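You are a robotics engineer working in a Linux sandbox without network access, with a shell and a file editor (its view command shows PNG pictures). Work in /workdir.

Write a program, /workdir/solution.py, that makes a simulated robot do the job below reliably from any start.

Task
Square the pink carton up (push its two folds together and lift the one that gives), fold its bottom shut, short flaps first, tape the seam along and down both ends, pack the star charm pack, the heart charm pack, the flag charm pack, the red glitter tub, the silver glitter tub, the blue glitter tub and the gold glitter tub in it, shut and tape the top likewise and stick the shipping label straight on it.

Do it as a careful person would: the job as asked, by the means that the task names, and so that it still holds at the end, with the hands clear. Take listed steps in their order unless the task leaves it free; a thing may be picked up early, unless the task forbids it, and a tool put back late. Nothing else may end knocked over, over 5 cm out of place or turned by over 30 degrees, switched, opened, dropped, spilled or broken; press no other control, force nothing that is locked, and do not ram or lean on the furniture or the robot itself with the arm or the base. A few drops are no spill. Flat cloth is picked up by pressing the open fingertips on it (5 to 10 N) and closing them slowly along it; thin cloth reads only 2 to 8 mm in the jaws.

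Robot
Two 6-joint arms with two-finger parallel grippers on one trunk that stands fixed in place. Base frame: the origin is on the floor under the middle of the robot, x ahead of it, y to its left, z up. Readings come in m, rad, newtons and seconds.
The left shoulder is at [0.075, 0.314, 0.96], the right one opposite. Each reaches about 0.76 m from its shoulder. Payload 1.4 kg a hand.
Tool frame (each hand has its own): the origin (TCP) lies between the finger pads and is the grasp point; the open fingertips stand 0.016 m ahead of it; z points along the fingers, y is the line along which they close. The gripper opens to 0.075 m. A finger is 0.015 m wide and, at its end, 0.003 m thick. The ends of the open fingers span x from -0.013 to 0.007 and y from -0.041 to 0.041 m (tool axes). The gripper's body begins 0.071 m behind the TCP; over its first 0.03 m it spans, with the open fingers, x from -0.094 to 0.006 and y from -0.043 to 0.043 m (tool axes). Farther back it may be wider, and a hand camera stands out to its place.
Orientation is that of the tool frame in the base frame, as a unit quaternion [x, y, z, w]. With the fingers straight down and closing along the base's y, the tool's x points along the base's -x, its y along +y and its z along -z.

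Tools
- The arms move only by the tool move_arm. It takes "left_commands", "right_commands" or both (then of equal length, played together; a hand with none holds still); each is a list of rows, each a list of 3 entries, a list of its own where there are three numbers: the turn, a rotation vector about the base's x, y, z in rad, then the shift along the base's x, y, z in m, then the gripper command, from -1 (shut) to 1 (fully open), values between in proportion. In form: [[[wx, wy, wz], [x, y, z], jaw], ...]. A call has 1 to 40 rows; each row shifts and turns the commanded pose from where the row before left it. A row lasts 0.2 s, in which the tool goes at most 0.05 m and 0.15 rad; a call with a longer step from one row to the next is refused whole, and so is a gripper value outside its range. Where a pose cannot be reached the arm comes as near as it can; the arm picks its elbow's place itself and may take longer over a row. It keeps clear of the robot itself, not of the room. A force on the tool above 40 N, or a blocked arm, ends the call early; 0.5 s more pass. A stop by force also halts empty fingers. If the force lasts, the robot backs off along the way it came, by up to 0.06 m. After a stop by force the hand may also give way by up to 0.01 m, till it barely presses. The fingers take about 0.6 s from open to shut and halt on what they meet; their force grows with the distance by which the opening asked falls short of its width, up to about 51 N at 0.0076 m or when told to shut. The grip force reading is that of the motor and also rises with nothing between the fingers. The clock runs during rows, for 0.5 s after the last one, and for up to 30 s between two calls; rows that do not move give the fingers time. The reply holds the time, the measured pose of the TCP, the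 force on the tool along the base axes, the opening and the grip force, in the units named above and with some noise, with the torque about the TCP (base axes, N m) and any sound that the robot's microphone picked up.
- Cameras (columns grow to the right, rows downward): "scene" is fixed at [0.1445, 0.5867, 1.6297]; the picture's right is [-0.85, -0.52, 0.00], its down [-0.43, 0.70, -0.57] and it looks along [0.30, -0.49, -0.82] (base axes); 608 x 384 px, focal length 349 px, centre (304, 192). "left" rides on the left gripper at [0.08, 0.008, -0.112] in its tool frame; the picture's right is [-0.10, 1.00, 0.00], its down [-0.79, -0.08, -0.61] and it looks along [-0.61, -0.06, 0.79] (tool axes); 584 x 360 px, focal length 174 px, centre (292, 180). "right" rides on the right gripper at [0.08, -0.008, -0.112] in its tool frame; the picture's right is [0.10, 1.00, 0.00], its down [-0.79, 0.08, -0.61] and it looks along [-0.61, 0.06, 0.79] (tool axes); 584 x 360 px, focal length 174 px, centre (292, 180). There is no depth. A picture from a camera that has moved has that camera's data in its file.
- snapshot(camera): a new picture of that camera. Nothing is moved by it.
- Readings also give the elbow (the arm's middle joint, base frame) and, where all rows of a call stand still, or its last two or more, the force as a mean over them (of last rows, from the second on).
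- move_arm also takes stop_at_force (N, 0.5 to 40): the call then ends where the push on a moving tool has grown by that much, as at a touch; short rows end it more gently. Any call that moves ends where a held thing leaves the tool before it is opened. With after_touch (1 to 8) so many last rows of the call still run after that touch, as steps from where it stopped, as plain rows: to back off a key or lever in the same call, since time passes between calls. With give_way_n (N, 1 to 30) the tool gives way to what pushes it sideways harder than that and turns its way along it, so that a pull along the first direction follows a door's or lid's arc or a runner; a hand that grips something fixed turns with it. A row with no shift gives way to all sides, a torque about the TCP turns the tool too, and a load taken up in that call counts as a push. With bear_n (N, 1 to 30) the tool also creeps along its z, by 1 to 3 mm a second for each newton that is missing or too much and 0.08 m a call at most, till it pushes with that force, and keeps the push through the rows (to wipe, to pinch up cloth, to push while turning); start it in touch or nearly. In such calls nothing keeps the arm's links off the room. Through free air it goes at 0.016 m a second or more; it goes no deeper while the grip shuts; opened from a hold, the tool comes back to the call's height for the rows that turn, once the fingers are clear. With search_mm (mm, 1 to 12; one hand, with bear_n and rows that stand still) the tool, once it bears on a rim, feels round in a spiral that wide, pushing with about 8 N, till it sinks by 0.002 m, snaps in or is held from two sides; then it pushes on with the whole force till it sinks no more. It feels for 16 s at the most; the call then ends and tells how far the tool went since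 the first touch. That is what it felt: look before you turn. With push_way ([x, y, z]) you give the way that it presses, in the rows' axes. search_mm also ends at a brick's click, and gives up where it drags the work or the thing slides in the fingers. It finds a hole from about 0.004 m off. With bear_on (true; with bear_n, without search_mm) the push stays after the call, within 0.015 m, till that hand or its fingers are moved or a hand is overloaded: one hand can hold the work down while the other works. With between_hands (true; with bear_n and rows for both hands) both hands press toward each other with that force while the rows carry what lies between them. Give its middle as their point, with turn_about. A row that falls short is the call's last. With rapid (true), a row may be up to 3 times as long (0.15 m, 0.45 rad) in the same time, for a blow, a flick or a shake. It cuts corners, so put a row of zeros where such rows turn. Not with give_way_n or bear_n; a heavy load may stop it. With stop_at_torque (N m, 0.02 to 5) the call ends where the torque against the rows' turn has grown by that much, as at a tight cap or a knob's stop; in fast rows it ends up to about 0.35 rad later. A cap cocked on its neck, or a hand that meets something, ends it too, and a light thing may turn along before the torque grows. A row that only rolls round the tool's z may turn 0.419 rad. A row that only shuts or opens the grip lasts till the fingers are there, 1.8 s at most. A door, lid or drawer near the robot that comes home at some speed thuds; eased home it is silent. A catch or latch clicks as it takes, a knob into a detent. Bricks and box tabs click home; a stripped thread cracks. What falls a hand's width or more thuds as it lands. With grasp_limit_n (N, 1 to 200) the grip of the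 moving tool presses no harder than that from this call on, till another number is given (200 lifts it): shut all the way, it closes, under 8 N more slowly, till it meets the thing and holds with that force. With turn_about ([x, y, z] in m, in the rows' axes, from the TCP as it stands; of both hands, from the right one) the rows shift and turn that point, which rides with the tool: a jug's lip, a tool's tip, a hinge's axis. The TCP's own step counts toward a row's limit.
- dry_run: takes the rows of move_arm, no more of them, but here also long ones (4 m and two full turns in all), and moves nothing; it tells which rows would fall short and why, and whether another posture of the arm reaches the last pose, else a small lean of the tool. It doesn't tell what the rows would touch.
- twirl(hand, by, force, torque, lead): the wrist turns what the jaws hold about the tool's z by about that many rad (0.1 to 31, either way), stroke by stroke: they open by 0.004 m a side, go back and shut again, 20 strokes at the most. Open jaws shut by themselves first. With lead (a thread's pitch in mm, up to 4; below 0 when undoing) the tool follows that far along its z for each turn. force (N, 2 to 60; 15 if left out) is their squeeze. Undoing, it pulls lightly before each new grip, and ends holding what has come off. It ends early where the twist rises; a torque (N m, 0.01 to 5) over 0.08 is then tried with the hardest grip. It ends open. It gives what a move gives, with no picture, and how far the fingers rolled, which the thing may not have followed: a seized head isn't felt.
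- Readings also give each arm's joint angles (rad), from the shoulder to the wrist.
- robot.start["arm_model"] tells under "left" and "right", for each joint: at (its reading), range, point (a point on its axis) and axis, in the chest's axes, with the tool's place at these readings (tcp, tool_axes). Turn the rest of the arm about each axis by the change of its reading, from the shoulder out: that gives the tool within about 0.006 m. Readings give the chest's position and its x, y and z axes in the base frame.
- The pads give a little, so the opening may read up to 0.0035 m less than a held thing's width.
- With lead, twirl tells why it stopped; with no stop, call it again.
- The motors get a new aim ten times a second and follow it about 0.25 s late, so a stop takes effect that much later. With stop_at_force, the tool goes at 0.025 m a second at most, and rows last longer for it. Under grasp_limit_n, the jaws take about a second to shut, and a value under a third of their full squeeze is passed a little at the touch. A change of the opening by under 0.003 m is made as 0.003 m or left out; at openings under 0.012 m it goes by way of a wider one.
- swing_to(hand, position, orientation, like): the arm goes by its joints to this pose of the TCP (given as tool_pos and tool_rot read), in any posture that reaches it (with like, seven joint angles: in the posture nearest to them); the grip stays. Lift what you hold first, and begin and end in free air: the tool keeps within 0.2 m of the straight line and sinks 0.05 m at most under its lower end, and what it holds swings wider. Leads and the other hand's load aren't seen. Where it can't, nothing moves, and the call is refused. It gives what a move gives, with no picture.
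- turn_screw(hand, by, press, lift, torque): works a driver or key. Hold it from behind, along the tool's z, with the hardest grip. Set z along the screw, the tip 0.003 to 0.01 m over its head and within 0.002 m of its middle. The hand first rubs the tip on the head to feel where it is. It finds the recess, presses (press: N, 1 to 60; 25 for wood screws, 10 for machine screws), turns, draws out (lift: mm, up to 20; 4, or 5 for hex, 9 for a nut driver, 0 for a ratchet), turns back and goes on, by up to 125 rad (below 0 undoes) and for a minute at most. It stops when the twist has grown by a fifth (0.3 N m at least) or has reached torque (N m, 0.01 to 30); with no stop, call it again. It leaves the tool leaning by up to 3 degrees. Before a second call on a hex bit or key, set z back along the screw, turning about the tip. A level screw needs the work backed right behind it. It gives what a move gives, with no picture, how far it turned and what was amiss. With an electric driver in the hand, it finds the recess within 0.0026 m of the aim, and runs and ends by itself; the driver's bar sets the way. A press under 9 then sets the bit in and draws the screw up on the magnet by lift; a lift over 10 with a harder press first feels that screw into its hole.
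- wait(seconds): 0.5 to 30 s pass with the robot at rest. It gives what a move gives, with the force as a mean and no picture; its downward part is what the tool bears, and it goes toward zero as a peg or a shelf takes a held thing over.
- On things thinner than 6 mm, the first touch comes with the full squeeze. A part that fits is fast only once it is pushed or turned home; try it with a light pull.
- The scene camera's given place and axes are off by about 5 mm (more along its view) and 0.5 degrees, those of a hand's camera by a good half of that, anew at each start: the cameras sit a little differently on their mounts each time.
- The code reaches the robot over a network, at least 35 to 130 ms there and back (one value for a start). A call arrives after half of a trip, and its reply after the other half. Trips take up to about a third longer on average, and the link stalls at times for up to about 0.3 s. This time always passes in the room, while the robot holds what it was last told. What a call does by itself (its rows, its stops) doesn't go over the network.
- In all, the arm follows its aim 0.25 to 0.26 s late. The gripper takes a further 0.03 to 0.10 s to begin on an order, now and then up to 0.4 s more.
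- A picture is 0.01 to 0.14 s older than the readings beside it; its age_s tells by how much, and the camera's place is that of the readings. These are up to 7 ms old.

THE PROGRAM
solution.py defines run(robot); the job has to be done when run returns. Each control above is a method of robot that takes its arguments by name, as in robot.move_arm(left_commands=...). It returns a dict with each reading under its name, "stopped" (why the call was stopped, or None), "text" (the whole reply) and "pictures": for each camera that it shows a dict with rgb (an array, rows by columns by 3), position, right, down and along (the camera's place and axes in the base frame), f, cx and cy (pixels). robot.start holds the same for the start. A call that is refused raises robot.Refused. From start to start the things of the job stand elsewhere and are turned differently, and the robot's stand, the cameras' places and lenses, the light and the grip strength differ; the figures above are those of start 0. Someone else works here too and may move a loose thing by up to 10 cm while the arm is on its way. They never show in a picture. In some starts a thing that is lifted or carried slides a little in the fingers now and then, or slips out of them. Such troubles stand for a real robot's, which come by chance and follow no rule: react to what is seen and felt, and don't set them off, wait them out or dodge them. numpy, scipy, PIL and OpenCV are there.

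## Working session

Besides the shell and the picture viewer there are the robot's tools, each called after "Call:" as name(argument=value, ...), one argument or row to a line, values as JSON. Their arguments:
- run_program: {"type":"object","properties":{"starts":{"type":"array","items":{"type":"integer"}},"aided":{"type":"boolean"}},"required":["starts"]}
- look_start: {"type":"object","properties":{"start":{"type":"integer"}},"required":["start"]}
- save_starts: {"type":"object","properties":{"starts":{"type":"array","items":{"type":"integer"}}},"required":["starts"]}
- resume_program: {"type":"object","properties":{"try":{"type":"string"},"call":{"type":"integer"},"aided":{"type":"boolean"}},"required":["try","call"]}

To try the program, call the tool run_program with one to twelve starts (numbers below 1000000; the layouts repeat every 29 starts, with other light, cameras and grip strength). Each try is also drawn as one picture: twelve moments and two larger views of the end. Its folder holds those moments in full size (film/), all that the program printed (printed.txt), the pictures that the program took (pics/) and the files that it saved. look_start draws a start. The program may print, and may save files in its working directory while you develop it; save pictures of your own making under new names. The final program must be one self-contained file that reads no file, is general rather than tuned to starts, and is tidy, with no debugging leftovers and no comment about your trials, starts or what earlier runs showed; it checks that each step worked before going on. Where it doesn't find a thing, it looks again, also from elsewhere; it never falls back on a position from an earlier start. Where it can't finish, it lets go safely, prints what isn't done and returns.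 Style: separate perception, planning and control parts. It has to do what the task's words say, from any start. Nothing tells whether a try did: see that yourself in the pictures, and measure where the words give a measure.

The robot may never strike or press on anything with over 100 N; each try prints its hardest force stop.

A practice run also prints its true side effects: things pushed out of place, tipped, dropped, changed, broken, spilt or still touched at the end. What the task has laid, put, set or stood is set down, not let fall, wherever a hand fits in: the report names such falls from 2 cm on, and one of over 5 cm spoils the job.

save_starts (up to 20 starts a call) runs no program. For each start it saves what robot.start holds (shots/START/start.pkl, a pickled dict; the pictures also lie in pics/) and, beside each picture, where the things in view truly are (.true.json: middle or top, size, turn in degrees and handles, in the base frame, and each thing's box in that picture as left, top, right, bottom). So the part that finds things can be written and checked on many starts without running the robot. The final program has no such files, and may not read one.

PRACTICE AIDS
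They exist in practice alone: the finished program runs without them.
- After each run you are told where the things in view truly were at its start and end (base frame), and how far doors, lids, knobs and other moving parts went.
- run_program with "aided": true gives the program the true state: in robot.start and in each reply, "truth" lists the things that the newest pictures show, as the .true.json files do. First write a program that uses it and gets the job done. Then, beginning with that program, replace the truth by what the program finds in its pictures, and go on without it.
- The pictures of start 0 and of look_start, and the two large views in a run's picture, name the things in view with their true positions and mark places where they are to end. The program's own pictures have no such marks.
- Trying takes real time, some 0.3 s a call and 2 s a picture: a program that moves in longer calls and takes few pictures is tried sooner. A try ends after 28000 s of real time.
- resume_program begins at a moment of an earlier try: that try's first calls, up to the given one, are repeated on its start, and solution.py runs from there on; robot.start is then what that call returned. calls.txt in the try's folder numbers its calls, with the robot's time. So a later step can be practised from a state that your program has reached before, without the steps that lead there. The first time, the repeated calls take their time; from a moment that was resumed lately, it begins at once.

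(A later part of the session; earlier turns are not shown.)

```bash
cd /workdir; cat src/kin.py src/ctl.py src/route.py
```

```text
import numpy as np
from scipy.spatial.transform import Rotation

HANDS = ("left", "right")
SIDE = {"left": 1.0, "right": -1.0}
X, Y, Z = np.eye(3)
DOWN = np.diag([-1.0, 1.0, -1.0])
TABLE = 0.74


def vec(*values):
    return np.array(values, float)


def unit(v):
    return np.asarray(v, float) / np.linalg.norm(v)


def rot(axis, angle):
    return Rotation.from_rotvec(np.asarray(axis, float) * angle).as_matrix()


def rotvec(R):
    return Rotation.from_matrix(R).as_rotvec()


def wrap(angle, period=2 * np.pi):
    return (angle + period / 2) % period - period / 2


def frame(p=(0, 0, 0), R=None):
    T = np.eye(4)
    T[:3, 3] = p
    if R is not None:
        T[:3, :3] = R
    return T


def inv(T):
    return frame(-T[:3, :3].T @ T[:3, 3], T[:3, :3].T)


def apply(T, points):
    return np.asarray(points, float) @ T[:3, :3].T + T[:3, 3]


def shifted(T, shift):
    return frame(T[:3, 3] + shift, T[:3, :3])


def axes(z, x=None, y=None):
    """The orientation with its z exactly and its x or y as nearly as given."""
    z = unit(z)
    if x is None:
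        x = np.cross(y, z)
    x = unit(np.asarray(x, float) - np.dot(x, z) * z)
    return np.column_stack([x, np.cross(z, x), z])


def blend(A, B, s):
    turn = rotvec(B[:3, :3] @ A[:3, :3].T)
    return frame(A[:3, 3] + s * (B[:3, 3] - A[:3, 3]), rot(turn, s) @ A[:3, :3])


def gap(A, B):
    """Distance and angle between two poses."""
    return np.linalg.norm(B[:3, 3] - A[:3, 3]), np.linalg.norm(rotvec(B[:3, :3] @ A[:3, :3].T))


class Arm:
    """Closed-form kinematics of one arm; joint values as the robot reads them, without the fixed third."""

    LOW = vec(-2.583, -1.536, 0.035, -1.536, 0.035, -2.059)
    HIGH = vec(3.019, 2.059, 3.054, 1.536, 3.107, 2.059)
    UPPER, FORE, FORE_TILT = 0.264, np.hypot(0.245, 0.06), np.arctan2(0.06, 0.245)
    WRIST, TCP = 0.074, vec(0.044, 0.0, 0.1663)
    STIFFNESS = vec(320, 320, 320, 16, 14, 10.5)
    EFFORT = vec(7, 7, 7, 2.2, 1.8, 0.8)
    AHEAD = np.array([[0.0, 0, 1], [0, 1, 0], [-1, 0, 0]])

    def __init__(self, hand):
        self.sign = -SIDE[hand]
        self.base = vec(0.06, 0.3 * SIDE[hand], 0.96)

    def links(self, q):
        """Shoulder, elbow, wrist pitch and wrist centre points, and the tool's pose."""
        R = rot(Z, self.sign * q[0])
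        shoulder = self.base + R @ (0.02 * X)
        R = R @ rot(Y, q[1])
        elbow = shoulder + R @ (self.UPPER * Z)
        R = R @ rot(Y, q[2] - np.pi / 2)
        pitch = elbow + R @ vec(0.245, 0, 0.06)
        R = R @ rot(Y, q[3])
        centre = pitch + R @ (self.WRIST * X)
        R = R @ rot(Z, -self.sign * (q[4] - np.pi / 2)) @ rot(X, self.sign * q[5]) @ self.AHEAD
        return shoulder, elbow, pitch, centre, frame(centre + R @ self.TCP, R)

    def pose(self, q):
        return self.links(q)[-1]

    def jacobian(self, q):
        T, columns = self.pose(q), []
        for step in 1e-5 * np.eye(6):
            U = self.pose(q + step)
            columns.append(np.r_[U[:3, 3] - T[:3, 3], rotvec(U[:3, :3] @ T[:3, :3].T)])
        return np.array(columns).T / 1e-5

    def solve(self, T):
        """Joint values for a pose and the least room (rad) they have to their ends; negative if out of reach."""
        R = T[:3, :3]
        w = T[:3, 3] - R @ self.TCP - self.base
        heading = np.arctan2(w[1], w[0])
        M = rot(Z, -heading) @ R @ self.AHEAD.T
        pitch = np.arctan2(-M[2, 0], M[0, 0])
        yaw = np.arcsin(np.clip(M[1, 0], -1, 1))
        roll = np.arctan2(-M[1, 2], M[1, 1])
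        if pitch < -np.pi / 2:
            pitch += 2 * np.pi
        r = np.hypot(w[0], w[1]) - 0.02 - self.WRIST * np.cos(pitch)
        h = w[2] + self.WRIST * np.sin(pitch)
        span = np.hypot(r, h)
        cosine = (span ** 2 - self.UPPER ** 2 - self.FORE ** 2) / (2 * self.UPPER * self.FORE)
        bend = np.arccos(np.clip(cosine, -1, 1))
        q2 = np.arctan2(r, h) - np.arctan2(self.FORE * np.sin(bend), self.UPPER + self.FORE * np.cos(bend))
        q3 = bend + self.FORE_TILT
        q = vec(self.sign * heading, q2, q3, pitch - q2 - q3 + np.pi / 2,
                np.pi / 2 - self.sign * yaw, self.sign * roll)
        room = min((q - self.LOW).min(), (self.HIGH - q).min(), bend - 0.1)
        return q, (room if cosine < 1 else -0.1 - (cosine - 1))


ARMS = {hand: Arm(hand) for hand in HANDS}
import re
from kin import *

TIP = vec(0.0, 0.0, 0.016)
NO_PUSH = np.zeros(3)


class Hand:
    """What one hand is told to do: its true pose, its jaw and the force it is to exert."""

    def __init__(self, name):
        self.name, self.arm = name, ARMS[name]
        self.offset, self.trim = np.zeros(6), np.zeros(6)
        self.point, self.weight, self.balance = TIP, 0.0, TIP
        self.aim = self.sent = self.jaw = self.lapsed = None
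        self.push = NO_PUSH

    def true(self, read):
        q = self.arm.solve(read)[0]
        return self.arm.pose(q + self.offset) @ inv(self.arm.pose(q)) @ read

    def command(self, T, push):
        """The pose to send so that the soft, offset joints come to T while bearing the load and the push."""
        q = self.arm.solve(T)[0]
        change = self.trim - self.offset
        if self.weight or push.any():
            R = T[:3, :3]
            torque = np.cross(R @ self.point, push) + np.cross(R @ self.balance, self.weight * Z)
            change = change + self.arm.jacobian(q).T @ np.r_[push + self.weight * Z, torque] / Arm.STIFFNESS
        return self.arm.pose(q + change) @ inv(self.arm.pose(q)) @ T

    def steps(self, rows):
        """The rows of move_arm that lead through the given absolute rows."""
        steps, self.lapsed = [], None
        for sent, self.jaw, self.aim, self.push in rows:
            distance, angle = gap(self.sent, sent)
            sent = blend(self.sent, sent, 1 / max(1, distance / 0.0499, angle / 0.1499))
            steps.append([rotvec(sent[:3, :3] @ self.sent[:3, :3].T).tolist(),
                          (sent[:3, 3] - self.sent[:3, 3]).tolist(), float(self.jaw)])
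            self.sent = sent
        return steps

    def room(self, T, push=NO_PUSH):
        return min(self.arm.solve(T)[1] + 0.05, self.arm.solve(self.command(T, push))[1])


class Rig:
    """The two arms, moved by absolute poses."""

    def __init__(self, robot):
        self.robot = robot
        self.now = robot.start
        self.hands = {name: Hand(name) for name in HANDS}
        for name, hand in self.hands.items():
            hand.aim = hand.sent = self.read_pose(name)
            hand.jaw = jaw_for(self.width(name))

    def read_pose(self, name):
        return frame(self.now[name + "_tool_pos"], Rotation.from_quat(self.now[name + "_tool_rot"]).as_matrix())

    def pose(self, name):
        return self.hands[name].true(self.read_pose(name))

    def aim(self, name):
        return self.hands[name].aim

    def set_offsets(self, name, offset):
        hand = self.hands[name]
        hand.offset = offset
        hand.aim = hand.true(hand.sent)

    def joints(self, name):
        return np.delete(np.array(self.now[name + "_joint angles"], float), 2)

    def width(self, name):
        return self.now[name + "_width"]

    def force(self, name):
        return np.array(self.now.get(name + "_mean force", self.now[name + "_contact_force"]), float)

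    def states(self, name, legs):
        """The (pose, jaw, push) after each leg; a leg is a pose, a jaw value, a push or a tuple of these."""
        hand = self.hands[name]
        states = [(hand.aim, hand.jaw, hand.push)]
        for leg in legs if isinstance(legs, list) else [legs]:
            parts = {np.ndim(part): part for part in (leg if isinstance(leg, tuple) else [leg])}
            pose, jaw, push = states[-1]
            states.append((parts.get(2, pose), parts.get(0, jaw), parts.get(1, NO_PUSH if 2 in parts else push)))
        return states

    def rows(self, plans, speed, turn):
        """Rows (sent pose, jaw, aim, push) for plans with equally many legs, which the hands run in step."""
        rows = {name: [] for name in plans}
        sent = {name: self.hands[name].sent for name in plans}
        for index in range(1, len(next(iter(plans.values())))):
            count, extra = 1, {}
            for name, states in plans.items():
                hand, (A, _, a), (B, _, b) = self.hands[name], states[index - 1], states[index]
                extra[name] = inv(hand.command(A, a)) @ sent[name]
                fine = [sent[name]] + [hand.command(blend(A, B, s), a + s * (b - a)) for s in (1 / 3, 2 / 3, 1)]
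                distance, angle = 3 * np.max(list(map(gap, fine, fine[1:])), 0)
                count = max(count, distance / 0.046, angle / 0.138, *(vec(*gap(A, B)) / vec(speed, turn) / 0.2))
            count = int(np.ceil(count - 1e-6))
            for name, states in plans.items():
                (A, _, a), (B, jaw, b) = states[index - 1], states[index]
                for s in np.arange(1, count + 1) / count:
                    T, push = blend(A, B, s), a + s * (b - a)
                    sent[name] = self.hands[name].command(T, push) @ blend(extra[name], np.eye(4), s)
                    rows[name].append((sent[name], jaw, T, push))
        return rows

    def move(self, speed=0.23, turn=0.69, hold=0, **arguments):
        """Runs the legs given for "left" and "right"; False if the robot ended them early."""
        plans = {name: self.states(name, arguments.pop(name)) for name in HANDS if name in arguments}
        if len({len(states) for states in plans.values()}) == 1:
            rows = self.rows(plans, speed, turn)
        else:
            rows = {name: self.rows({name: states}, speed, turn)[name] for name, states in plans.items()}
        count = max(map(len, rows.values())) + hold
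        return self.play({name: r + r[-1:] * (count - len(r)) for name, r in rows.items()}, **arguments)

    def play(self, rows, **options):
        count, first = len(next(iter(rows.values()))), 0
        while first < count:
            for name, hand in self.hands.items():
                if name not in rows and hand.lapsed is not None:
                    rows[name], hand.lapsed = [hand.lapsed] * count, None
            commands = {name + "_commands": self.hands[name].steps(rows[name][first:first + 40]) for name in rows}
            self.now = self.robot.move_arm(**commands, **options)
            why = self.now["stopped"] or ("out of reach" if any("out of reach" in key for key in self.now) else "")
            if not why:
                first += 40
                continue
            carry_on = "left the tool" in why and not any(hand.weight for hand in self.hands.values())
            for name, hand in self.hands.items():
                if name not in rows:
                    hand.lapsed = (hand.sent, hand.jaw, hand.aim, hand.push)
                elif not carry_on:
                    hand.aim, hand.push = self.pose(name), NO_PUSH
                hand.sent = self.read_pose(name)
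            if not carry_on:
                return False
            row = re.search(r"row (\d+)", why)
            first = min(first + (int(row[1]) - 1 if row else 39), count - 1)
        return True

    def correct(self, name, gain=0.8):
        """Leans the command against what the joints lag behind, up to a bounded effort."""
        hand = self.hands[name]
        lag = hand.arm.solve(hand.aim)[0] - hand.arm.solve(self.pose(name))[0]
        hand.trim = np.clip(hand.trim + gain * lag, -Arm.EFFORT / Arm.STIFFNESS, Arm.EFFORT / Arm.STIFFNESS)

    def track(self, speed=0.08, **paths):
        """Follows paths leg by leg and corrects the lag after each, so that the soft arms hold them under load."""
        for legs in zip(*paths.values()):
            if not self.move(speed=speed, **dict(zip(paths, legs))):
                return False
            for name in paths:
                self.correct(name)
        return True

    def relax(self, *names):
        for name in names or HANDS:
            self.hands[name].trim = np.zeros(6)

    def sweep(self, name, goal, start=None):
        """Poses from the commanded one to a goal along a straight line in joint space."""
        arm = ARMS[name]
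        start = self.aim(name) if start is None else start
        a, b = arm.solve(start)[0], arm.solve(goal)[0]
        fine = [arm.pose(a + (b - a) * s) for s in np.linspace(0, 1, 13)]
        steps = max(1, int(np.ceil(12 * max(max(d / 0.041, r / 0.123) for d, r in map(gap, fine, fine[1:])))))
        return [arm.pose(a + (b - a) * (i + 1) / steps) for i in range(steps - 1)] + [goal]

    def wait(self, seconds):
        self.now = self.robot.wait(seconds=seconds)

    def look(self, camera):
        self.shot = self.robot.snapshot(camera=camera)
        return self.shot["pictures"][camera]


def jaw_for(opening):
    return float(np.clip(opening / 0.0375 - 1, -1, 1))
from kin import *


class Solid:
    """A box-shaped obstacle between two corners given in a frame."""

    def __init__(self, T, low, high):
        self.back, self.low, self.high = inv(T), np.array(low, float), np.array(high, float)

    def distance(self, points):
        p = apply(self.back, points)
        beyond = np.maximum(self.low - p, p - self.high)
        return np.linalg.norm(np.maximum(beyond, 0), axis=1) + np.minimum(beyond.max(1), 0)


TABLE_TOP = Solid(frame(), (0.1, -1.5, 0.0), (1.5, 1.5, TABLE))
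HAND_BALLS = np.array([(-0.035, 0.0, -0.052, 0.036), (-0.044, 0.0, -0.1, 0.052), (-0.044, 0.0, -0.14, 0.048),
                       (0.04, 0.0, -0.125, 0.028), (0.08, 0.0, -0.122, 0.032)])
FINGER_BALLS = np.array([(-0.002, 0.002, 0.009, 0.009), (-0.008, 0.005, -0.008, 0.015), (-0.02, 0.006, -0.03, 0.024)])


def balls(hand, q, width, load=()):
    """Spheres (x, y, z, radius) that wrap an arm, its hand and what it carries."""
    _, elbow, pitch, centre, T = ARMS[hand].links(q)
    fingers = [(FINGER_BALLS + [0, width / 2, 0, 0]) * [1, side, 1, 1] for side in (1, -1)]
    local = np.vstack([HAND_BALLS, *fingers, np.reshape(load, (-1, 4))])
    arm = [[*(elbow + s * (pitch - elbow)), 0.045] for s in np.linspace(0, 1, 5)] + [[*centre, 0.045]]
    return np.vstack([np.column_stack([apply(T, local[:, :3]), local[:, 3]]), arm])


def clearance(own, solids, other=None):
    least = min((solid.distance(own[:, :3]) - own[:, 3]).min() for solid in solids)
    if other is not None:
        between = np.linalg.norm(own[:, None, :3] - other[:, :3], axis=2) - own[:, 3:] - other[:, 3]
        least = min(least, between.min())
    return least


def route(hand, start, goal, solids, width, load=(), other=None, margin=0.03):
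    """Poses that lead from start to goal by the joints, with the arm raised as much as the obstacles ask for."""
    arm = ARMS[hand]
    a, b = arm.solve(start)[0], arm.solve(goal)[0]
    free = lambda q: clearance(balls(hand, q, width, load), solids, other)
    wanted = min(margin, free(a) - 0.002), min(margin, free(b) - 0.002)
    s = np.linspace(0, 1, 41)
    need = np.minimum(np.interp(s, [0, 0.05, 0.2], [wanted[0], wanted[0], margin]),
                      np.interp(s, [0.8, 0.95, 1], [margin, wanted[1], wanted[1]]))
    best = None
    for rise in (0, 0.07, 0.14, 0.22, 0.32, 0.45, 0.6):
        for delay in (0.0, 0.2) if rise else (0.0,):
            along = np.clip((s - delay) / (1 - 2 * delay), 0, 1)
            along = along if not delay else along * along * (3 - 2 * along)
            path = a + np.outer(along, b - a) - np.outer(rise * np.sin(np.pi * s).clip(0) ** 0.7, np.eye(6)[1])
            short = max(n - free(q) for n, q in zip(need, path))
            if best is None or short < best[0] - 0.002:
                best = short, path
        if best[0] <= 0:
            break
    poses = [arm.pose(q) for q in best[1]]
    length = np.cumsum([0] + [max(d / 0.041, r / 0.123) for d, r in map(gap, poses, poses[1:])])
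    marks = np.linspace(0, length[-1], int(np.ceil(length[-1])) + 1)[1:-1]
    between = [arm.pose(np.array([np.interp(mark, length, joint) for joint in best[1].T])) for mark in marks]
    return between + [goal], best[0]
```

```bash
cd /workdir; cat src/dev.py src/exp3.py
```

```text
import pickle, time, os
from ctl import *
from route import *
np.set_printoptions(precision=4, suppress=True, linewidth=200)
D=np.pi/180
OFF={10:([-0.45,1.9,-1.9,2.7,-0.55,0.45],[0.1,0.55,-1.05,0.9,0.8,-2.8]),6:([-0.8,2.9,-2.15,3.2,-0.6,1.2],[-1.0,1.6,-2.4,3.0,-2.9,-0.8])}
TRACE=[]
def startno(): return int(os.getcwd().split('start')[-1].split('_')[0])
class Dev(Rig):
    n=0
    def __init__(self, robot):
        super().__init__(robot)
        self.truth={}; self.note(robot.start); self.resumed=None
        k=startno()%29
        if k in OFF:
            for h,o in zip(HANDS,OFF[k]): self.set_offsets(h,np.array(o)*D)
        if robot.start['time']>0.5:
            import glob
            for f in sorted(glob.glob(f'/workdir/runs/*_start{startno()}*/trace.pkl')):
                for r in pickle.load(open(f,'rb')):
                    if 'hands' in r and abs(r['t']-robot.start['time'])<0.35 and all(np.linalg.norm(r[h]['read'][:3,3]-self.read_pose(h)[:3,3])<0.002 for h in HANDS): self.resumed=r
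            if self.resumed: self.hands=self.resumed['hands']; [h.__dict__.update({**Hand(n).__dict__,**h.__dict__}) for n,h in self.hands.items()]; self.truth={**self.resumed['known'],**self.truth}; self.memo=self.resumed['memo']
            print('resumed',bool(self.resumed))
        if not self.resumed: self.memo={}
    def note(self, reply):
        for t in reply.get('truth') or []: self.truth[t['name']]=t
    def look(self, camera, tag=''):
        p=super().look(camera); self.note(self.shot); Dev.n+=1
        d=dict(p); d.update(camera=camera,tag=tag,truth=self.shot.get('truth'),now={k:v for k,v in self.now.items() if k not in('pictures','truth','text')})
        pickle.dump(d,open(f's{Dev.n:03d}_{camera}_{tag}.pkl','wb'))
        self.now=dict(self.now,truth=self.shot.get('truth'))
        return p
    def play(self,rows,**o):
        for h,r in rows.items():
            for sent,*_ in r:
                q,room=ARMS[h].solve(sent)
                if room<0: print('UNREACHABLE',h,sent[:3,3].round(3),q.round(2),round(room,2)); break
        ok=super().play(rows,**o); self.note(self.now)
        if not ok: print('STOP',str(self.now['stopped'])[:90],[(k[:12],v[:90]) for k,v in self.now.items() if 'out of reach' in k])
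        ex={k:v for k,v in self.now.items() if not k.startswith(('left','right','chest','time','text','truth','pictures','stopped','stops so far'))}
        if ex: print('    ',str(ex)[:200])
        import copy
        TRACE.append(dict(t=self.now['time'],ok=ok,hands=copy.deepcopy(self.hands),known=dict(self.truth),memo=copy.deepcopy(self.memo),**{h:dict(read=self.read_pose(h),T=self.pose(h),F=self.force(h),w=self.width(h)) for h in HANDS}))
        return ok
    solids=[TABLE_TOP]
    def way(self,h,goal,load=(),other=True):
        o=[x for x in HANDS if x!=h][0]
        ob=balls(o,ARMS[o].solve(self.aim(o))[0],self.width(o)) if other else None
        p,short=route(h,self.aim(h),goal,self.solids,self.width(h),load,ob)
        if short>0.012: print('WARN tight route',h,round(short,3))
        return p
    def resync(self,h,T):
        H=self.hands[h]; H.trim=np.zeros(6); S=H.command(T,NO_PUSH)
        if 'fake' in os.getcwd(): return self.move(**{h:T})
        self.now=self.robot.swing_to(hand=h,position=S[:3,3].tolist(),orientation=Rotation.from_matrix(S[:3,:3]).as_quat().tolist())
        H.sent,H.aim,H.push,H.lapsed=S,T,NO_PUSH,None
    def st(self):
        o=[]
        for t in self.now.get('truth') or []:
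            k=t['name']
            if k=='pink carton': o.append(f"C{t['centre']} y{t['yaw']:.0f} t{t['tilt']}")
            elif 'carton' in k and 'now' in t and abs(t['now'])>0.7: o.append(''.join(w[0] for w in k.split()[2:])+f"={t['now']:.0f}")
        return ' '.join(sorted(o))
    def log(self,tag,hands=HANDS):
        s=f"[{self.now['time']:.1f}] {tag:6s}"
        I=lambda v:','.join(str(int(round(x))) for x in v)
        for h in hands:
            P=self.pose(h);A=self.aim(h)
            s+=f" {h[0]}({I(P[:3,3]*1e3)}) e({I((P[:3,3]-A[:3,3])*1e3)}) F({I(self.force(h))})"
            H=self.hands[h]; q=H.arm.solve(self.read_pose(h))[0]; tau=Arm.STIFFNESS*(H.arm.solve(H.sent)[0]-q)
            s+=' T('+','.join('%.1f'%t for t in tau)+')'
        print(s,'|',self.st(),flush=True)
    def tell(self, word='carton'):
        for t in self.now.get('truth') or []:
            if word in t['name']: print('   T',t['name'].replace('pink carton',''),{k:v for k,v in t.items() if k in('centre','top','now','yaw','tilt')})
def tool(p,yaw=0,pitch=0,roll=0,spin=0):
    return frame(p,rot(Z,yaw*D)@rot(Y,-pitch*D)@rot(X,roll*D)@DOWN@rot(Z,spin*D))
def tip(p,at=(0,0),**k):
    return tool(p,**k)@frame([-at[0],-at[1],-0.016])
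def eye(at,d,hand='left',**k):
    T=tool([0,0,0],**k); s=SIDE[hand]
    return shifted(T,np.asarray(at)-apply(T,vec(0.08,0.008*s,-0.112)+d*vec(-np.sin(15*D),0,np.cos(15*D))))
def pad():
    pickle.dump(TRACE,open('trace.pkl','wb'))
    print(' '*2600+'.')
ROLLER=vec(.1435,-.0525,0)
def gunpose(B,s,z,th):
    R=B[:3,:3]@rot(Y,th*D)@rot(X,90*D)
    return frame(apply(B,[s,0,z])-R@ROLLER,R)
def take_gun(g,gam=15,at=-0.058):
    t=g.truth.get('blue tape gun') or dict(centre=[0.444,-0.576,0.769],yaw=10)
    G=frame(t['centre'],rot(Z,t['yaw']*D)); GT=tool([at,-.017,-.008],pitch=gam); T=G@GT
    g.move(right=[(shifted(T,[0,0,0.07]),1)]); g.move(right=T,speed=0.1,hold=1); g.move(right=-1,hold=4)
    GT=inv(G)@g.pose('right'); GT[1,3]=-0.017
    h=g.hands['right']; h.weight=3.6; h.balance=apply(inv(GT),[0.03,0,0]); h.point=apply(inv(GT),ROLLER)
    g.memo['GT']=GT; g.memo['G']=G
    g.move(right=shifted(T,[0,0,0.14]),speed=0.15)
    return GT
from exp2 import *
def take_over(g,b,t=-0.07):
    R=PR(b)['left']; top=b.frame()@frame([0,0,0.002]); w=0.062
    g.relax(); P=press2(b.flap('left',90),R,0.058,t+0.025); g.move(left=(P,-5*Z),speed=0.06)
    H=top@tip([t,0,0],at=(0.007,0),yaw=-55,pitch=36)
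    g.move(left=[(shifted(H,0.002*Z),jaw_for(w),-3*Z),(H,-9*Z)],speed=0.03,hold=2); g.log('both')
    g.move(right=shifted(g.aim('right'),[0,-0.04,0.07]),left=(H,-11*Z)); g.correct('left'); g.move(left=(H,-11*Z)); g.look('left'); g.look('right'); g.log('alone')
def fetch(g,b,gam=15):
    g.solids=box_solids(b,0.005,0)
    t=g.truth.get('blue tape gun') or dict(centre=[0.444,-0.576,0.769],yaw=10)
    G=frame(t['centre'],rot(Z,t['yaw']*D)); g.move(right=g.way('right',shifted(G@tool([-0.058,-.017,-.008],pitch=gam),0.07*Z)))
    return take_gun(g,gam)
def seam_path(b,drop=0.05,r=0.010,th0=76,th1=36):
    e=LONG/2+0.002
    P=[(e+r,z,th0-z/drop*8,90) for z in np.linspace(-drop,0,4)]
    P+=[(e+r*np.sin(a*D),r*np.cos(a*D),np.interp(a,[0,90],[th1+5,th0]),a) for a in (68,45,22,0)]
    P+=[(s,r,th1,0) for s in np.linspace(e,-e,9)[1:]]
    P+=[(-e+r*np.sin(a*D),r*np.cos(a*D),th1,a) for a in (-45,-90)]
    return P
def gun_leg(g,b,s,z,th,a=0,F=0):
    top=b.frame()@frame([0,0,0.002]); n=top[:3,:3]@vec(np.sin(a*D),0,np.cos(a*D))
    return gunpose(top,s,z,th)@g.memo['GT'],-F*n
GUN=np.array([(0.038,0.0115,0,0.06),(0.135,-0.045,0,0.036),(0.09,-0.02,0,0.042),(-0.06,-0.017,0,0.02),(-0.1,-0.017,0,0.02),(-0.14,-0.017,0,0.02)])
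def gun_load(g): return np.column_stack([apply(inv(g.memo['GT']),GUN[:,:3]),GUN[:,3]])
def gun_state(g,b):
    t=[x for x in g.now.get('truth') or [] if 'gun' in x['name']]
    if t:
        G=g.pose('right')@inv(g.memo['GT']); print('      gun est',G[:3,3].round(3),'true',t[0]['centre'],t[0]['yaw'],t[0]['tilt'],'roller',(apply(inv(b.frame()),apply(G,ROLLER))*1e3).round(0))
```

```bash
cd /workdir; cat src/exp.py src/exp2.py; cat fk.py fake.py pr.sh
```

```text
from dev import *
def flat_frame(g):
    ins=g.truth['pink carton inside']; yaw=(ins['yaw']+90)
    return frame(ins['top'][:2]+[TABLE],rot(Z,yaw*D))@frame([0.045,0,0])
def square(g,xl=-0.02,top=145):
    C=flat_frame(g); ey=C[:3,1]; W=0.05
    L=lambda y,z: C@tip([xl,y,z],at=(0.007,-0.003),yaw=15,pitch=20,roll=-38)
    def R(y,z,roll=35,yaw=12,pitch=25): return C@tip([xl,y,z],at=(-0.008,-W/2),yaw=yaw,pitch=pitch,roll=roll)
    g.move(left=g.sweep('left',L(0.122,0.07))+[-1],right=g.sweep('right',R(-0.274,0.09))+[jaw_for(W)]); g.look('right'); g.log('above')
    g.move(left=[L(0.12,0.02),L(0.12,-0.008)],right=[R(-0.274,0.025),R(-0.274,-0.003)],speed=0.1,hold=1); g.log('down')
    dl=(g.pose('left')-L(0.12,0.0037))[:3,3]; dr=(g.pose('right')-R(-0.274,0.008))[:3,3]; print(dl,dr)
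    Lp=shifted(L(0.12,0.0037),dl)
    g.move(left=(Lp,-8*Z),right=[shifted(R(-0.25,0.008),Z*dr[2])],speed=0.05)
    g.move(left=(Lp,-8*Z-8*ey),right=(shifted(R(-0.25,0.008),Z*dr[2]),8*ey),speed=0.05,hold=1); g.log('touch')
    Lp=g.pose('left'); Rp=g.pose('right'); fold=apply(inv(C)@Rp,[-0.008,-W/2,0.016])[1:]; print('fold',fold)
    hinge=fold+0.152*vec(np.cos(2*D),-np.sin(2*D))
    def at(a):
        c=hinge+0.152*vec(-np.cos(a*D),np.sin(a*D)); k=np.clip((a-25)/50,0,1)
        roll=np.interp(a,[20,60,90,145],[35,45,45,20]); r=roll*D
        z=vec(np.sin(r),-np.cos(r)); y=vec(np.cos(r),np.sin(r))
        depth=k*W/2/np.tan(max(a,90)/2*D); side=np.interp(a,[60,90],[0,W/2])
        p=c+depth*z-side*y
        diag=unit(hinge+[0.22,0]-c); F=np.interp(a,[12,30,60,100,110],[20,10,4,4,6])
        d=vec(0,*diag) if a<=100 else unit(vec(0,0.3,-1))
        return R(*p,roll=roll,yaw=12*(1-k),pitch=25-10*k),C[:3,:3]@d*F
    g.move(left=(Lp,-10*Z-20*ey),right=at(2),speed=0.05); g.log('push')
    for seg in ((7,12),(20,30),(45,60),(75,90),(100,)):
        g.move(left=[(Lp,-8*Z-ey*np.dot(at(a)[1],ey)) for a in seg],right=[at(a) for a in seg],speed=0.1); g.log('a%d'%seg[-1])
    g.look('scene')
    g.move(right=at(108)); g.log('a108')
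    g.move(left=[shifted(Lp,ey*0.012+0.012*Z),shifted(Lp,ey*0.09+0.08*Z)]); g.log('free'); g.look('left')
    for seg in ((120,130),(top,)):
        g.move(right=[at(a) for a in seg],speed=0.1); g.log('a%d'%seg[-1])
    g.look('scene')
    g.move(right=[at(120),at(100)[0],shifted(at(90)[0],0.03*Z-0.03*ey)],speed=0.15); g.log('rel')
    g.wait(2); g.look('left'); g.log('rest'); g.tell()
def tube_frame(g):
    ins=g.truth['pink carton inside']; yaw=(ins['yaw']+90)
    return frame(ins['top'][:2]+[TABLE],rot(Z,yaw*D))@frame([0.045,0,0])
def stand_up(g,place,phi=0,be=50,al=15):
    C=tube_frame(g); top=g.truth['pink carton back wall']['centre']; y=apply(inv(C),top)[1]
    H=C@frame([-0.052,y,0.155])                      # hinge of the upper flap
    HT=frame([-0.055,0,0],axes(rot(Z,al*D)@X,y=-Z))              # tool in the flap's frame
    F=H@frame(R=rot(Y,be*D)); T=F@HT
    edge=apply(H,[-0.075,0,0]); z=T[:3,2]; n=-T[:3,1]
    T0=frame(edge+0.012*z+0.022*n,T[:3,:3])
    g.move(right=g.sweep('right',shifted(T0,-0.06*z))+[1]); g.look('right'); g.log('pre')
    g.move(right=[T0],speed=0.1); g.log('in')
    g.move(right=[(shifted(T,0.008*z),0.0)],speed=0.05); g.move(right=-1,hold=3); g.log('grip'); print(g.width('right')); g.look('scene')
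    T=g.aim('right'); F=T@inv(HT)
    B=frame([*place,TABLE],rot(Z,phi*D))
    E=lambda t,dy,dz: B@frame([0,-0.0765+dy,0.181+dz],rot(Z,-90*D)@rot(Y,t*D))@HT
    g.move(right=[shifted(T,0.1*Z)],speed=0.12); g.log('up'); g.wait(1); g.look('right'); g.log('up')
    M=blend(shifted(T,0.1*Z),E(100,0.02,0.06),0.5)
    g.move(right=[shifted(M,0.02*Z),E(105,0.03,0.05)],turn=0.5); g.log('turned'); g.wait(1); g.look('scene'); g.look('right'); g.log('turned')
    g.move(right=[E(105,0.0,0.004),E(90,0,0.003)],speed=0.04,hold=1); g.look('scene'); g.log('set')
    g.move(right=[0.0,shifted(E(90,0,0.003),0.04*Z)],hold=2); g.look('scene'); g.log('let go'); g.tell()
    g.memo['B']=B
def flap(p,n,a,s=0,t=0,out=0):
    """point on a flap with hinge middle p and outward normal n; returns point, along-flap, outer normal"""
    u=np.cos(a*D)*Z-np.sin(a*D)*n; w=np.cos(a*D)*n+np.sin(a*D)*Z
    return p+s*u+out*w+t*np.cross(Z,n),u,w
def walls(g):
    c={k:np.array(g.truth[f'pink carton {k} wall' if k!='front' else 'pink carton']['centre']) for k in ('front','back','left','right')}
    ex=unit((c['left']-c['right'])*[1,1,0]); ey=unit((c['front']-c['back'])*[1,1,0])
    return dict(far=(c['left']+0.047*Z,np.cross(ey,Z)),near=(c['right']+0.047*Z,-np.cross(ey,Z)),left=(c['front']+0.051*Z,np.cross(Z,ex)),right=(c['back']+0.051*Z,-np.cross(Z,ex)))
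def hold_flap(g,hand,p,n,a=-25,al=25,t=0):
    def P(a0,s,out=0):
        q,u,w=flap(p,n,a,s,t); e=np.cross(Z,n); e=e*np.sign(e[0])
        z=-u*np.cos(al*D)+e*np.sin(al*D)
        return frame(flap(p,n,a0,s,t,out)[0],axes(z,y=w*SIDE[hand]))
    g.move(**{hand:g.sweep(hand,shifted(P(0,0.12),0.02*n))+[0.6]}); g.move(**{hand:[P(0,0.055)]},speed=0.1)
    g.move(**{hand:[(P(a,0.055),-0.5),-1]},speed=0.05,hold=3); g.log('held'); print(g.width(hand))
def stand_up2(g,place,phi=-90,be=50):
    C=tube_frame(g); top=g.truth['pink carton back wall']['centre']; y=apply(inv(C),top)[1]
    H=C@frame([-0.052,y,0.155]); HT=frame([-0.055,0,0],axes(X,y=-Z))
    R=(H@frame(R=rot(Y,be*D))@HT)[:3,:3]; z=R[:,2]; n=-R[:,1]
    edge=apply(H,[-0.075,0,0]); T0=frame(edge+0.018*z+0.02*n,R)
    g.move(right=g.sweep('right',shifted(T0,-0.06*z))+[1]); g.move(right=[T0],speed=0.1); g.log('in')
    T1=frame(edge+0.02*z+0.05*Z+0.012*X,R)
    g.move(right=[(blend(T0,T1,0.5),0.0),(T1,-1)],speed=0.04,hold=3); g.look('scene'); g.log('grip'); print(g.width('right'))
    B=frame([*place,TABLE],rot(Z,phi*D))
    E=lambda t,dy,dz: B@frame([0,-0.0765+dy,0.181+dz],rot(Z,-90*D)@rot(Y,t*D))@HT
    U=shifted(T1,0.1*Z); F=E(107,0.03,0.055)
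    M=tool((U[:3,3]+F[:3,3])/2+[-0.03,0,0.04],pitch=30,roll=-10)
    g.move(right=[U],speed=0.12); g.move(right=[M]); g.look('scene'); g.log('mid'); g.move(right=[F]); g.look('scene'); g.log('turned')
    g.move(right=[E(105,0.0,0.008),E(90,0,0.007)],speed=0.04,hold=1); g.log('set')
    g.move(right=[0.2,shifted(E(90,0,0.007),0.05*Z)],hold=1); g.look('scene'); g.log('let go')
def press(p,n,a,s,t,R,out=0.0):
    q,u,w=flap(p,n,a,s,t,0.004+out)
    low=min(w@R@vec(x,y,0) for x in (-0.008,0.007) for y in (-0.003,0.003))
    return frame(q-low*w,R)@frame([0,0,-0.016])
def leaning(n,lean,side):
    e=np.cross(Z,n); e=e*np.sign(e[0])
    return axes(-Z-n*np.tan(lean*D)+e*np.tan(side*D),x=n)
def fold_pair(g,WL,WR,top,s=0.052,side=(25,15),t=(0.02,0.01)):
    P={}
    for h,(p,n),sd,tt in zip(HANDS,(WL,WR),side,t):
        R=leaning(n,30,sd); tt*=np.sign(np.cross(Z,n)[0])
        P[h]=lambda a,s=s,out=0,p=p,n=n,R=R,tt=tt: press(p,n,a,s,tt,R,out)
    g.move(**{h:[-1]+g.sweep(h,P[h](0,0.11,0.035)) for h in HANDS}); g.move(**{h:P[h](0,s,0.02) for h in HANDS},speed=0.15); g.look('right'); g.look('left'); g.log('ready')
    a0=0
    for a1 in (45,90,top):
        if a1>a0: g.move(**{h:[P[h](a) for a in np.linspace(a0,a1,4)] for h in HANDS},speed=0.06); g.look('scene'); g.log(f'at{a1}')
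        a0=a1
    return P
from dev import *
LONG,SHORT=0.2237,0.1517
class Box:
    def __init__(s,c,yaw,shear=0,rim=0.917): s.c,s.yaw,s.shear,s.rim=np.array(c[:2],float),yaw,shear,rim
    def but(s,**k): return Box(**{**dict(c=s.c,yaw=s.yaw,shear=s.shear,rim=s.rim),**k})
    def frame(s): return frame([*s.c,s.rim],rot(Z,s.yaw*D))
    def flap(s,side,a=0):
        ex=rot(Z,s.yaw*D)@X; ey=rot(Z,(s.yaw+s.shear)*D)@Y; c=vec(*s.c,s.rim)
        p,n={'left':(c+ey*SHORT/2,np.cross(Z,ex)),'right':(c-ey*SHORT/2,-np.cross(Z,ex)),'far':(c+ex*LONG/2-0.004*Z,np.cross(ey,Z)),'near':(c-ex*LONG/2-0.004*Z,-np.cross(ey,Z))}[side]
        return frame(p,axes(Z,y=n)@rot(X,a*D))
def box_solids(b,top=0.078,flare=0.03):
    F=b.frame(); return [TABLE_TOP,Solid(F,(-LONG/2,-SHORT/2-flare,-0.18),(LONG/2,SHORT/2+flare,top))]
def true_box(g):
    T=g.truth; f=T['pink carton']; yaw=wrap(f['yaw'],180)
    a=[T[k]['now'] for k in ('pink carton right wall','pink carton left wall') if k in T]
    seen={t['name']:t for t in g.now.get('truth') or []}
    a=[t['now'] for k,t in seen.items() if k.endswith(('right wall','left wall'))]+[180-t['now'] for k,t in seen.items() if k.endswith('back wall')] or a
    sh=a[0]-90; ey=rot(Z,(yaw+sh)*D)@Y
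    return Box(np.array(f['centre'])-ey*SHORT/2,yaw,sh,f['centre'][2]+0.051)
def grip_pose(F,hand,s=0.055,t=0,al=25):
    e=F[:3,0]*np.sign(F[0,0]); z=-F[:3,2]*np.cos(al*D)+e*np.sin(al*D)
    return frame(F[:3,3]+s*F[:3,2]+t*e,axes(z,y=F[:3,1]*SIDE[hand]))
CORNERS=np.array([[x,y,0.016] for x in (-0.008,0.007) for y in (-0.003,0.003)]+[[0.007,0,-0.05],[-0.05,0,-0.029]])
def press(F,R,s,t,out=0.0):
    """closed fingertip on the outer face of a flap"""
    w=F[:3,1]; low=min(w@R@(c-TIP) for c in CORNERS[:4])
    return frame(F[:3,3]+s*F[:3,2]+t*F[:3,0]*np.sign(F[1,0])+(0.002+out-low)*w,R)@frame(-TIP)
def stroke(g,b,side,a0,a1,t,pitch,roll,s=0.058,F=4):
    R=tool([0,0,0],yaw=b.yaw,pitch=pitch,roll=roll)[:3,:3]
    P=lambda a,s=s,out=0: press(b.flap(side,a),R,s,t,out)
    A=P(a0,s,0.025)
    g.move(right=[(frame([*g.aim('right')[:2,3],max(g.aim('right')[2,3],b.rim+0.1)],g.aim('right')[:3,:3]),-1),frame([*A[:2,3],b.rim+0.1],R),A],speed=0.2)
    an=np.linspace(a0,a1,7); f=lambda a: -b.flap(side,a)[:3,1]*F*np.clip((a-a0+10)/40,0,1)
    L=g.aim('left')
    for seg in (an[:4],an[4:]):
        g.move(right=[(P(a),f(a)) for a in seg],left=[(L,-f(a)*[1,1,0]) for a in seg],speed=0.06); g.look('scene'); g.log(f'{side}{seg[-1]:.0f}')
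    g.move(right=[P(a,s,0.004) for a in np.linspace(a1,max(a1-70,20),3)]+[P(max(a1-70,20),s+0.01,0.02)],left=[L],speed=0.12); g.look('right'); g.log('back')
def ramp_pose(b,side,a,R,ell,t=0,out=0,width=0.075):
    F=b.flap(side,a); u,w=F[:3,2],F[:3,1]; n=b.flap(side)[:3,1]; e=F[:3,0]*np.sign(F[0,0])
    E=F[:3,3]+width*u+0.002*w+t*e
    r=R@vec(-np.sin(43*D),0,-np.cos(43*D))
    if r@w<0: r=r/np.linalg.norm(r-(r@e)*e); c=E-ell*r
    else: c=E-ell*u
    c=c+max(0,-0.015*(R[:,0]@w))*w+out*w
    return frame(c,R)@frame([0.008,0,-0.016])
def ramp_fold(g,b,side,top,pitch=14,t=0.01,a0=0,hand='right',lean=20):
    n=b.flap(side)[:3,1]; e=np.cross(n,Z); e*=np.sign(e[0])
    R=lambda a: axes(-Z+e*np.tan(pitch*D)+n*np.tan(np.interp(a,[80,115],[lean,0])*D),x=n-0.25*e*(n[1]>0))
    P=lambda a,out=0: ramp_pose(b,side,a,R(a),np.interp(a,[0,63,90,140],[0.010,0.012,0.008,0.006]),t,out)
    A=shifted(P(a0),0.012*Z+0.004*n)
    g.move(**{hand:[-1]+g.sweep(hand,shifted(A,0.015*Z))+[A]}); g.log('ready',[hand]); g.correct(hand)
    an=[a for a in (15,30,45,60,70,80,90,100,110,120,128) if a0<=a<top]+[top]
    for a in an:
        g.track(**{hand:[P(a)]})
        if a in (60,80,100,120,top): g.look('left'); g.log(f'{side}{a:.0f}',[hand])
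    g.relax(); g.move(**{hand:[P(top-25,0.002),P(top-55,0.006),shifted(P(top-55,0.006),0.06*Z)]},speed=0.12); g.look('left'); g.log('back',[hand])
def box_near(g,yaw):
    b=true_box(g); f=g.truth['pink carton']; b.yaw=wrap(f['yaw']+180-yaw,360)+yaw
    b.c=(np.array(f['centre'])-rot(Z,(b.yaw+b.shear)*D)@Y*SHORT/2)[:2]; return b
def press2(F,R,s,t,out=0.0):
    w=F[:3,1]; low=min(w@R@(c-TIP) for c in CORNERS[:4]); e=F[:3,0]*np.sign(F[0,0])
    return frame(F[:3,3]+s*F[:3,2]+t*e+(0.002+out-low)*w,R)@frame(-TIP)
def overbend(g,b,start,top=140,lean=(33,25),side=(28,12),t=(0.025,0.01),s=0.062):
    P={}
    for h,name,l,sd,tt in zip(HANDS,('near','far'),lean,side,t):
        n=b.flap(name)[:3,1]; e=np.cross(n,Z); e*=np.sign(e[0]); R=axes(-Z-n*np.tan(l*D)+e*np.tan(sd*D),x=n-0.3*e*(h=='left'))
        P[h]=lambda a,out=0,name=name,R=R,tt=tt: press2(b.flap(name,a),R,s,tt,out)
    g.move(**{h:[-1]+g.sweep(h,shifted(P[h](a0,0.015),0.025*Z))+[P[h](a0,0.012)] for h,a0 in zip(HANDS,start)}); g.log('ready')
    for h in HANDS: g.correct(h)
    for a in [a for a in (45,60,75,90,105,120,132) if min(start)<a<top]+[top]:
        g.track(**{h:[P[h](max(a,a0+5))] for h,a0 in zip(HANDS,start)})
        if a in (60,90,120,top): g.look('scene'); g.log(f'at{a}')
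    g.relax(); g.move(**{h:[P[h](top-25,0.002),P[h](top-60,0.006),P[h](top-90,0.02)] for h in HANDS},speed=0.12); g.look('left'); g.look('right'); g.look('scene'); g.log('back')
def turn_box(g,b,goal,a=-18):
    G=lambda x,s=0.055: grip_pose(x.flap('right',a),'right',s=s,al=12)
    g.solids=box_solids(b); g.move(left=g.way('left',eye([0.42,-0.15,0.88],0.46,yaw=-60,pitch=55)))
    g.move(right=g.way('right',G(b,0.12))+[0.3]); g.log('above',['right']); g.move(right=G(b),speed=0.1); g.move(right=-1,hold=3); g.log('grip',['right'])
    mid=lambda k: b.but(c=b.c+k*(goal.c-b.c),yaw=b.yaw+k*(goal.yaw-b.yaw),rim=b.rim+0.002)
    g.move(right=[G(mid(k)) for k in (0,.25,.5,.75,1)],turn=0.45,speed=0.1); g.correct('right'); g.move(right=G(goal),hold=1); g.log('turned',['right']); g.relax()
    g.move(right=[0.3,G(goal,0.1)]); g.look('left'); g.log('free',['right'])
def shut_long(g,b,tl=-0.04,tr=0.04):
    R={'left':tool([0,0,0],yaw=b.yaw-55,pitch=40)[:3,:3],'right':tool([0,0,0],yaw=b.yaw,pitch=18,roll=28)[:3,:3]}
    P=lambda h,a,out=0,s=0.06: press2(b.flap(h,a),R[h],s,tl if h=='left' else tr,out)
    a0={'left':0,'right':-18}
    g.solids=box_solids(b); g.move(**{h:[-1]+g.way(h,P(h,a0[h],0.03,0.1))+[P(h,a0[h],0.012)] for h in HANDS}); g.log('ready')
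    for h in HANDS: g.correct(h)
    for a in (0,20,40,55,70,82,91):
        g.track(**{h:[P(h,a)] for h in HANDS})
        if a in (20,55,82,91): g.look('scene'); g.log(f'at{a}')
    g.look('left'); g.look('right')
    H=b.frame()@tip([tl,0,0.002],at=(0.003,0),yaw=-55,pitch=40)
    g.move(left=(shifted(H,0.003*Z),jaw_for(0.066)),hold=2); g.move(left=(H,-5*Z)); g.log('hold')
    g.relax('right'); g.move(right=[P('right',90,0.05)]); g.look('left'); g.look('right'); g.look('scene'); g.log('alone')
    g.memo['b']=b
def inner(b,h,y=-0.028,lean=22):
    return b.frame()@frame([0,y,h],axes(vec(0,np.sin(lean*D),-np.cos(lean*D)),x=-Y))@frame(-TIP)
def spread(g,b,w=0.066):
    g.solids=box_solids(b)
    A=inner(b,0.085,0.0,15); A=frame(A[:3,3],rot(Y,-10*D)@A[:3,:3])
    g.move(right=[0.2]+g.way('right',A)); g.move(right=[inner(b,0.035),inner(b,0.0)],speed=0.1); g.correct('right'); g.log('in',['right'])
    g.move(right=[(inner(b,0),jaw_for(w))],hold=1); g.move(right=[(inner(b,-0.02),-12*Z),(inner(b,-0.046),-10*Z)],speed=0.04,hold=1); g.look('left'); g.log('down',['right']); print(g.width('right'))
def flap_push(b,side,a,s=0.06,k=0.017): return -b.flap(side,a)[:3,1]*k*(0.4*a+4.2)/s
def long_left(g,b,top=55,t=-0.02):
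    R=tool([0,0,0],yaw=b.yaw-60,pitch=48)[:3,:3]
    P=lambda a,out=0,s=0.06: press2(b.flap('left',a),R,s,t,out)
    g.move(left=[-1]+g.way('left',P(0,0.03,0.08))+[P(0,0.012)]); g.correct('left')
    H=g.aim('right')
    for a in (5,15,25,35,45,top):
        f=flap_push(b,'left',a); g.track(left=[(P(a),f)],right=[(H,-10*Z-f*[1,1,0])]); g.hands['right'].trim*=0.6; g.look('scene'); g.log(f'left{a}')
    g.relax(); g.move(left=P(25),right=(H,-10*Z)); g.look('right'); g.log('eased')
    g.move(right=[0.0,0.0,0.0,inner(b,0.03,lean=20),inner(b,0.09,-0.03,20)]); g.look('left'); g.look('right'); g.log('out')
def shut_long(g,b,t=-0.02):
    R={'left':tool([0,0,0],yaw=b.yaw-60,pitch=42)[:3,:3],'right':tool([0,0,0],yaw=b.yaw,pitch=15,roll=35)[:3,:3]}
    P=lambda h,a,out=0,s=0.056: press2(b.flap(h,a),R[h],s,t,out)
    g.solids=box_solids(b); g.move(right=[-1]+g.way('right',P('right',-11,0.03,0.1))+[P('right',-11,0.012)],left=[-1]+g.way('left',P('left',28,0.04,0.08))+[P('left',28,0.012)]); g.log('ready')
    for h in HANDS: g.correct(h)
    for l,r in ((30,-5),(40,12),(48,30),(56,48),(66,65),(78,78),(90,90)):
        g.track(left=[(P('left',l),flap_push(b,'left',l)*min(1,(l-25)/25))],right=[(P('right',r),flap_push(b,'right',r))]); g.look('scene'); g.log(f'at{r}')
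    g.look('left'); g.look('right')
    g.memo['b']=b
def gp(b,side,a,s=0.05,al=45,t=0.085,back=0):
    F=b.flap(side,a); e=b.frame()[:3,0]; z=-F[:3,2]*np.cos(al*D)+e*np.sin(al*D)
    return frame(F[:3,3]+s*F[:3,2]-t*e-back*z,axes(z,x=-e))
def steer(g,b,goal):
    mid=lambda k: b.but(c=b.c+k*(goal.c-b.c),yaw=b.yaw+k*(goal.yaw-b.yaw))
    g.relax('right'); g.move(right=[inner(mid(k),-0.032) for k in (0,.25,.5,.75,1)],turn=0.4,speed=0.07); g.correct('right'); g.move(right=inner(goal,-0.044),speed=0.05,hold=1); g.look('left'); g.log('steer',['right'])
def grip_fold(g,b,h,top,a0=0):
    g.solids=box_solids(b)
    g.move(**{h:[0.2]+g.way(h,gp(b,h,a0,back=0.075))}); g.correct(h); g.move(**{h:gp(b,h,a0)},speed=0.1); g.correct(h); g.move(**{h:[gp(b,h,a0),-1]},hold=3); g.log('grip'); print(g.width(h))
    for a in (15,30,45,top):
        g.track(**{h:[gp(b,h,a)]}); g.look('scene'); g.log(f'fold{a}')
    g.relax(h); r=0.6*(top-7); g.move(**{h:[gp(b,h,r),-0.3,-0.3,gp(b,h,r,back=0.075)]},speed=0.12); g.look(h); g.log('let go')
def let_flaps(g,b):
    g.relax(); g.move(right=[0.0,0.0,0.0,inner(b,0.03,-0.035,lean=20),inner(b,0.09,-0.045,20)]); g.look('left'); g.look('right'); g.log('out')
def watch(g): g.move(left=g.way('left',eye([0.42,-0.15,0.88],0.40,yaw=-60,pitch=50)))
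def known(g,b): return b if 'fake' in os.getcwd() else box_near(g,b.yaw)
def carry(g,h,b,goal,a,lift=0.012):
    mid=lambda k,l: b.but(c=b.c+k*(goal.c-b.c),yaw=b.yaw+k*(goal.yaw-b.yaw),rim=b.rim+l)
    g.relax(h); g.move(**{h:[gp(mid(k,lift),h,a) for k in (0,.33,.67,1)]},turn=0.5,speed=0.1); g.correct(h); g.move(**{h:gp(goal,h,a)},speed=0.05,hold=1); g.look('scene'); g.log('carried')
def unhand(g,h,b,a):
    g.relax(h); g.move(**{h:[gp(b,h,a),-0.3,-0.3,gp(b,h,a,back=0.075)]},speed=0.12); g.look(h); g.log('let go')
def PR(b): return {'left':tool([0,0,0],yaw=b.yaw-55,pitch=36)[:3,:3],'right':tool([0,0,0],yaw=b.yaw,pitch=15,roll=35)[:3,:3]}
def press_down(g,b,h,a0,t=-0.03,s=0.058):
    P=lambda a,out=0,s=s: press2(b.flap(h,a),PR(b)[h],s,t,out)
    g.solids=box_solids(b); g.move(**{h:[-1]+g.way(h,P(a0,0.05,0.07))+[P(a0,0.012,s+0.006)]}); g.correct(h)
    for a in (a0+12,60,75,90):
        g.track(**{h:[(P(a,0,s+0.006*(90-a)/50),-Z*min(1,(a-a0)/30)*0.017*(0.4*a+4.2)/s)]}); g.look('scene'); g.log(f'press{a:.0f}')
"""dry run of a resumed program: python3 fk.py RUN_DIR TIME"""
import sys,os,pickle,io,contextlib,importlib.util
sys.path.insert(0,'/workdir/src'); sys.path.insert(0,'/workdir')
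d,t=sys.argv[1],float(sys.argv[2]); sys.argv=sys.argv[:1]
from fake import *
import ctl
n=int(d.split('start')[-1].split('_')[0]); r=Fake(n)
rec=min(pickle.load(open(f'/workdir/runs/{d}/trace.pkl','rb')),key=lambda x:abs(x['t']-t))
r.truth=list(rec['known'].values()); r.start['truth']=r.truth; r.start['time']=r.now['time']=rec['t']
for h in HANDS:
    r.T[h]=rec['hands'][h].sent
    for s in (r.start,r.now):
        s[h+'_tool_pos']=rec[h]['read'][:3,3].tolist(); s[h+'_tool_rot']=Rotation.from_matrix(rec[h]['read'][:3,:3]).as_quat().tolist()
dd=f'/tmp/fake/x_start{n}'; os.makedirs(dd,exist_ok=True); os.chdir(dd)
sp=importlib.util.spec_from_file_location('sol','/workdir/solution.py'); m=importlib.util.module_from_spec(sp); sp.loader.exec_module(m)
out=io.StringIO()
try:
    with contextlib.redirect_stdout(out): m.run(r)
finally:
    L=out.getvalue().splitlines(); bad=[(l[:110],next((x[:22] for x in L[i:] if x.startswith('[')),'')) for i,l in enumerate(L) if l.startswith(('UNREACH','WARN'))]
    print(L[0],'time %.0f'%r.now['time'],len(bad),'warnings'); [print('  ',*b) for b in bad[:8]]
"""kinematic dry run: python3 fake.py START  (prints only warnings)"""
import sys,os,pickle,io,contextlib,importlib.util
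sys.path.insert(0,'/workdir/src'); sys.path.insert(0,'/workdir')
from kin import *
from lay import layout
class Fake:
    class Refused(Exception): pass
    def __init__(s,n):
        s.start=pickle.load(open(f'/workdir/shots/{n%29}/start.pkl','rb'))
        s.truth=list(layout(n%29)[0].values()); s.start['truth']=s.truth
        s.now={k:v for k,v in s.start.items() if k!='pictures'}
        s.T={h:frame(s.now[h+'_tool_pos'],Rotation.from_quat(s.now[h+'_tool_rot']).as_matrix()) for h in HANDS}
    def move_arm(s,**k):
        n=0
        for h in HANDS:
            rows=k.get(h+'_commands') or []; n=max(n,len(rows))
            for w,d,j in rows:
                assert np.linalg.norm(d)<=0.05*(3 if k.get('rapid') else 1) and np.linalg.norm(w)<=0.15*(3 if k.get('rapid') else 1),(w,d)
                s.T[h]=frame(s.T[h][:3,3]+d,rot(w,1)@s.T[h][:3,:3]); s.now[h+'_width']=(j+1)*0.0375
            s.now[h+'_tool_pos']=s.T[h][:3,3].tolist(); s.now[h+'_tool_rot']=Rotation.from_matrix(s.T[h][:3,:3]).as_quat().tolist()
            s.now[h+'_joint angles']=np.insert(ARMS[h].solve(s.T[h])[0],2,0).tolist()
        s.now['time']+=0.2*n+0.6; s.now['stopped']=None
        return dict(s.now)
    def wait(s,seconds): s.now['time']+=seconds; return dict(s.now)
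    def snapshot(s,camera): return dict(pictures=s.start['pictures'],truth=s.truth)
for n in map(int,sys.argv[1:]):
    d=f'/tmp/fake/x_start{n}'; os.makedirs(d,exist_ok=True); os.chdir(d)
    sp=importlib.util.spec_from_file_location('sol','/workdir/solution.py'); m=importlib.util.module_from_spec(sp); sp.loader.exec_module(m)
    out=io.StringIO(); r=Fake(n)
    try:
        with contextlib.redirect_stdout(out): m.run(r)
    finally:
        L=out.getvalue().splitlines(); bad=[(l[:110],next((x[:22] for x in L[i:] if x.startswith('[')),'')) for i,l in enumerate(L) if l.startswith(('UNREACH','WARN'))]
        print(n,'time %.0f'%r.now['time'],len(bad),'warnings'); [print('  ',*b) for b in bad[:6]]
#!/bin/bash
n=${1:-$(ls runs | tail -1 | cut -d_ -f1)}
for d in runs/${n}_*; do echo "## $d"; grep -v '^====' $d/printed.txt | cut -c1-${2:-220}; done
```

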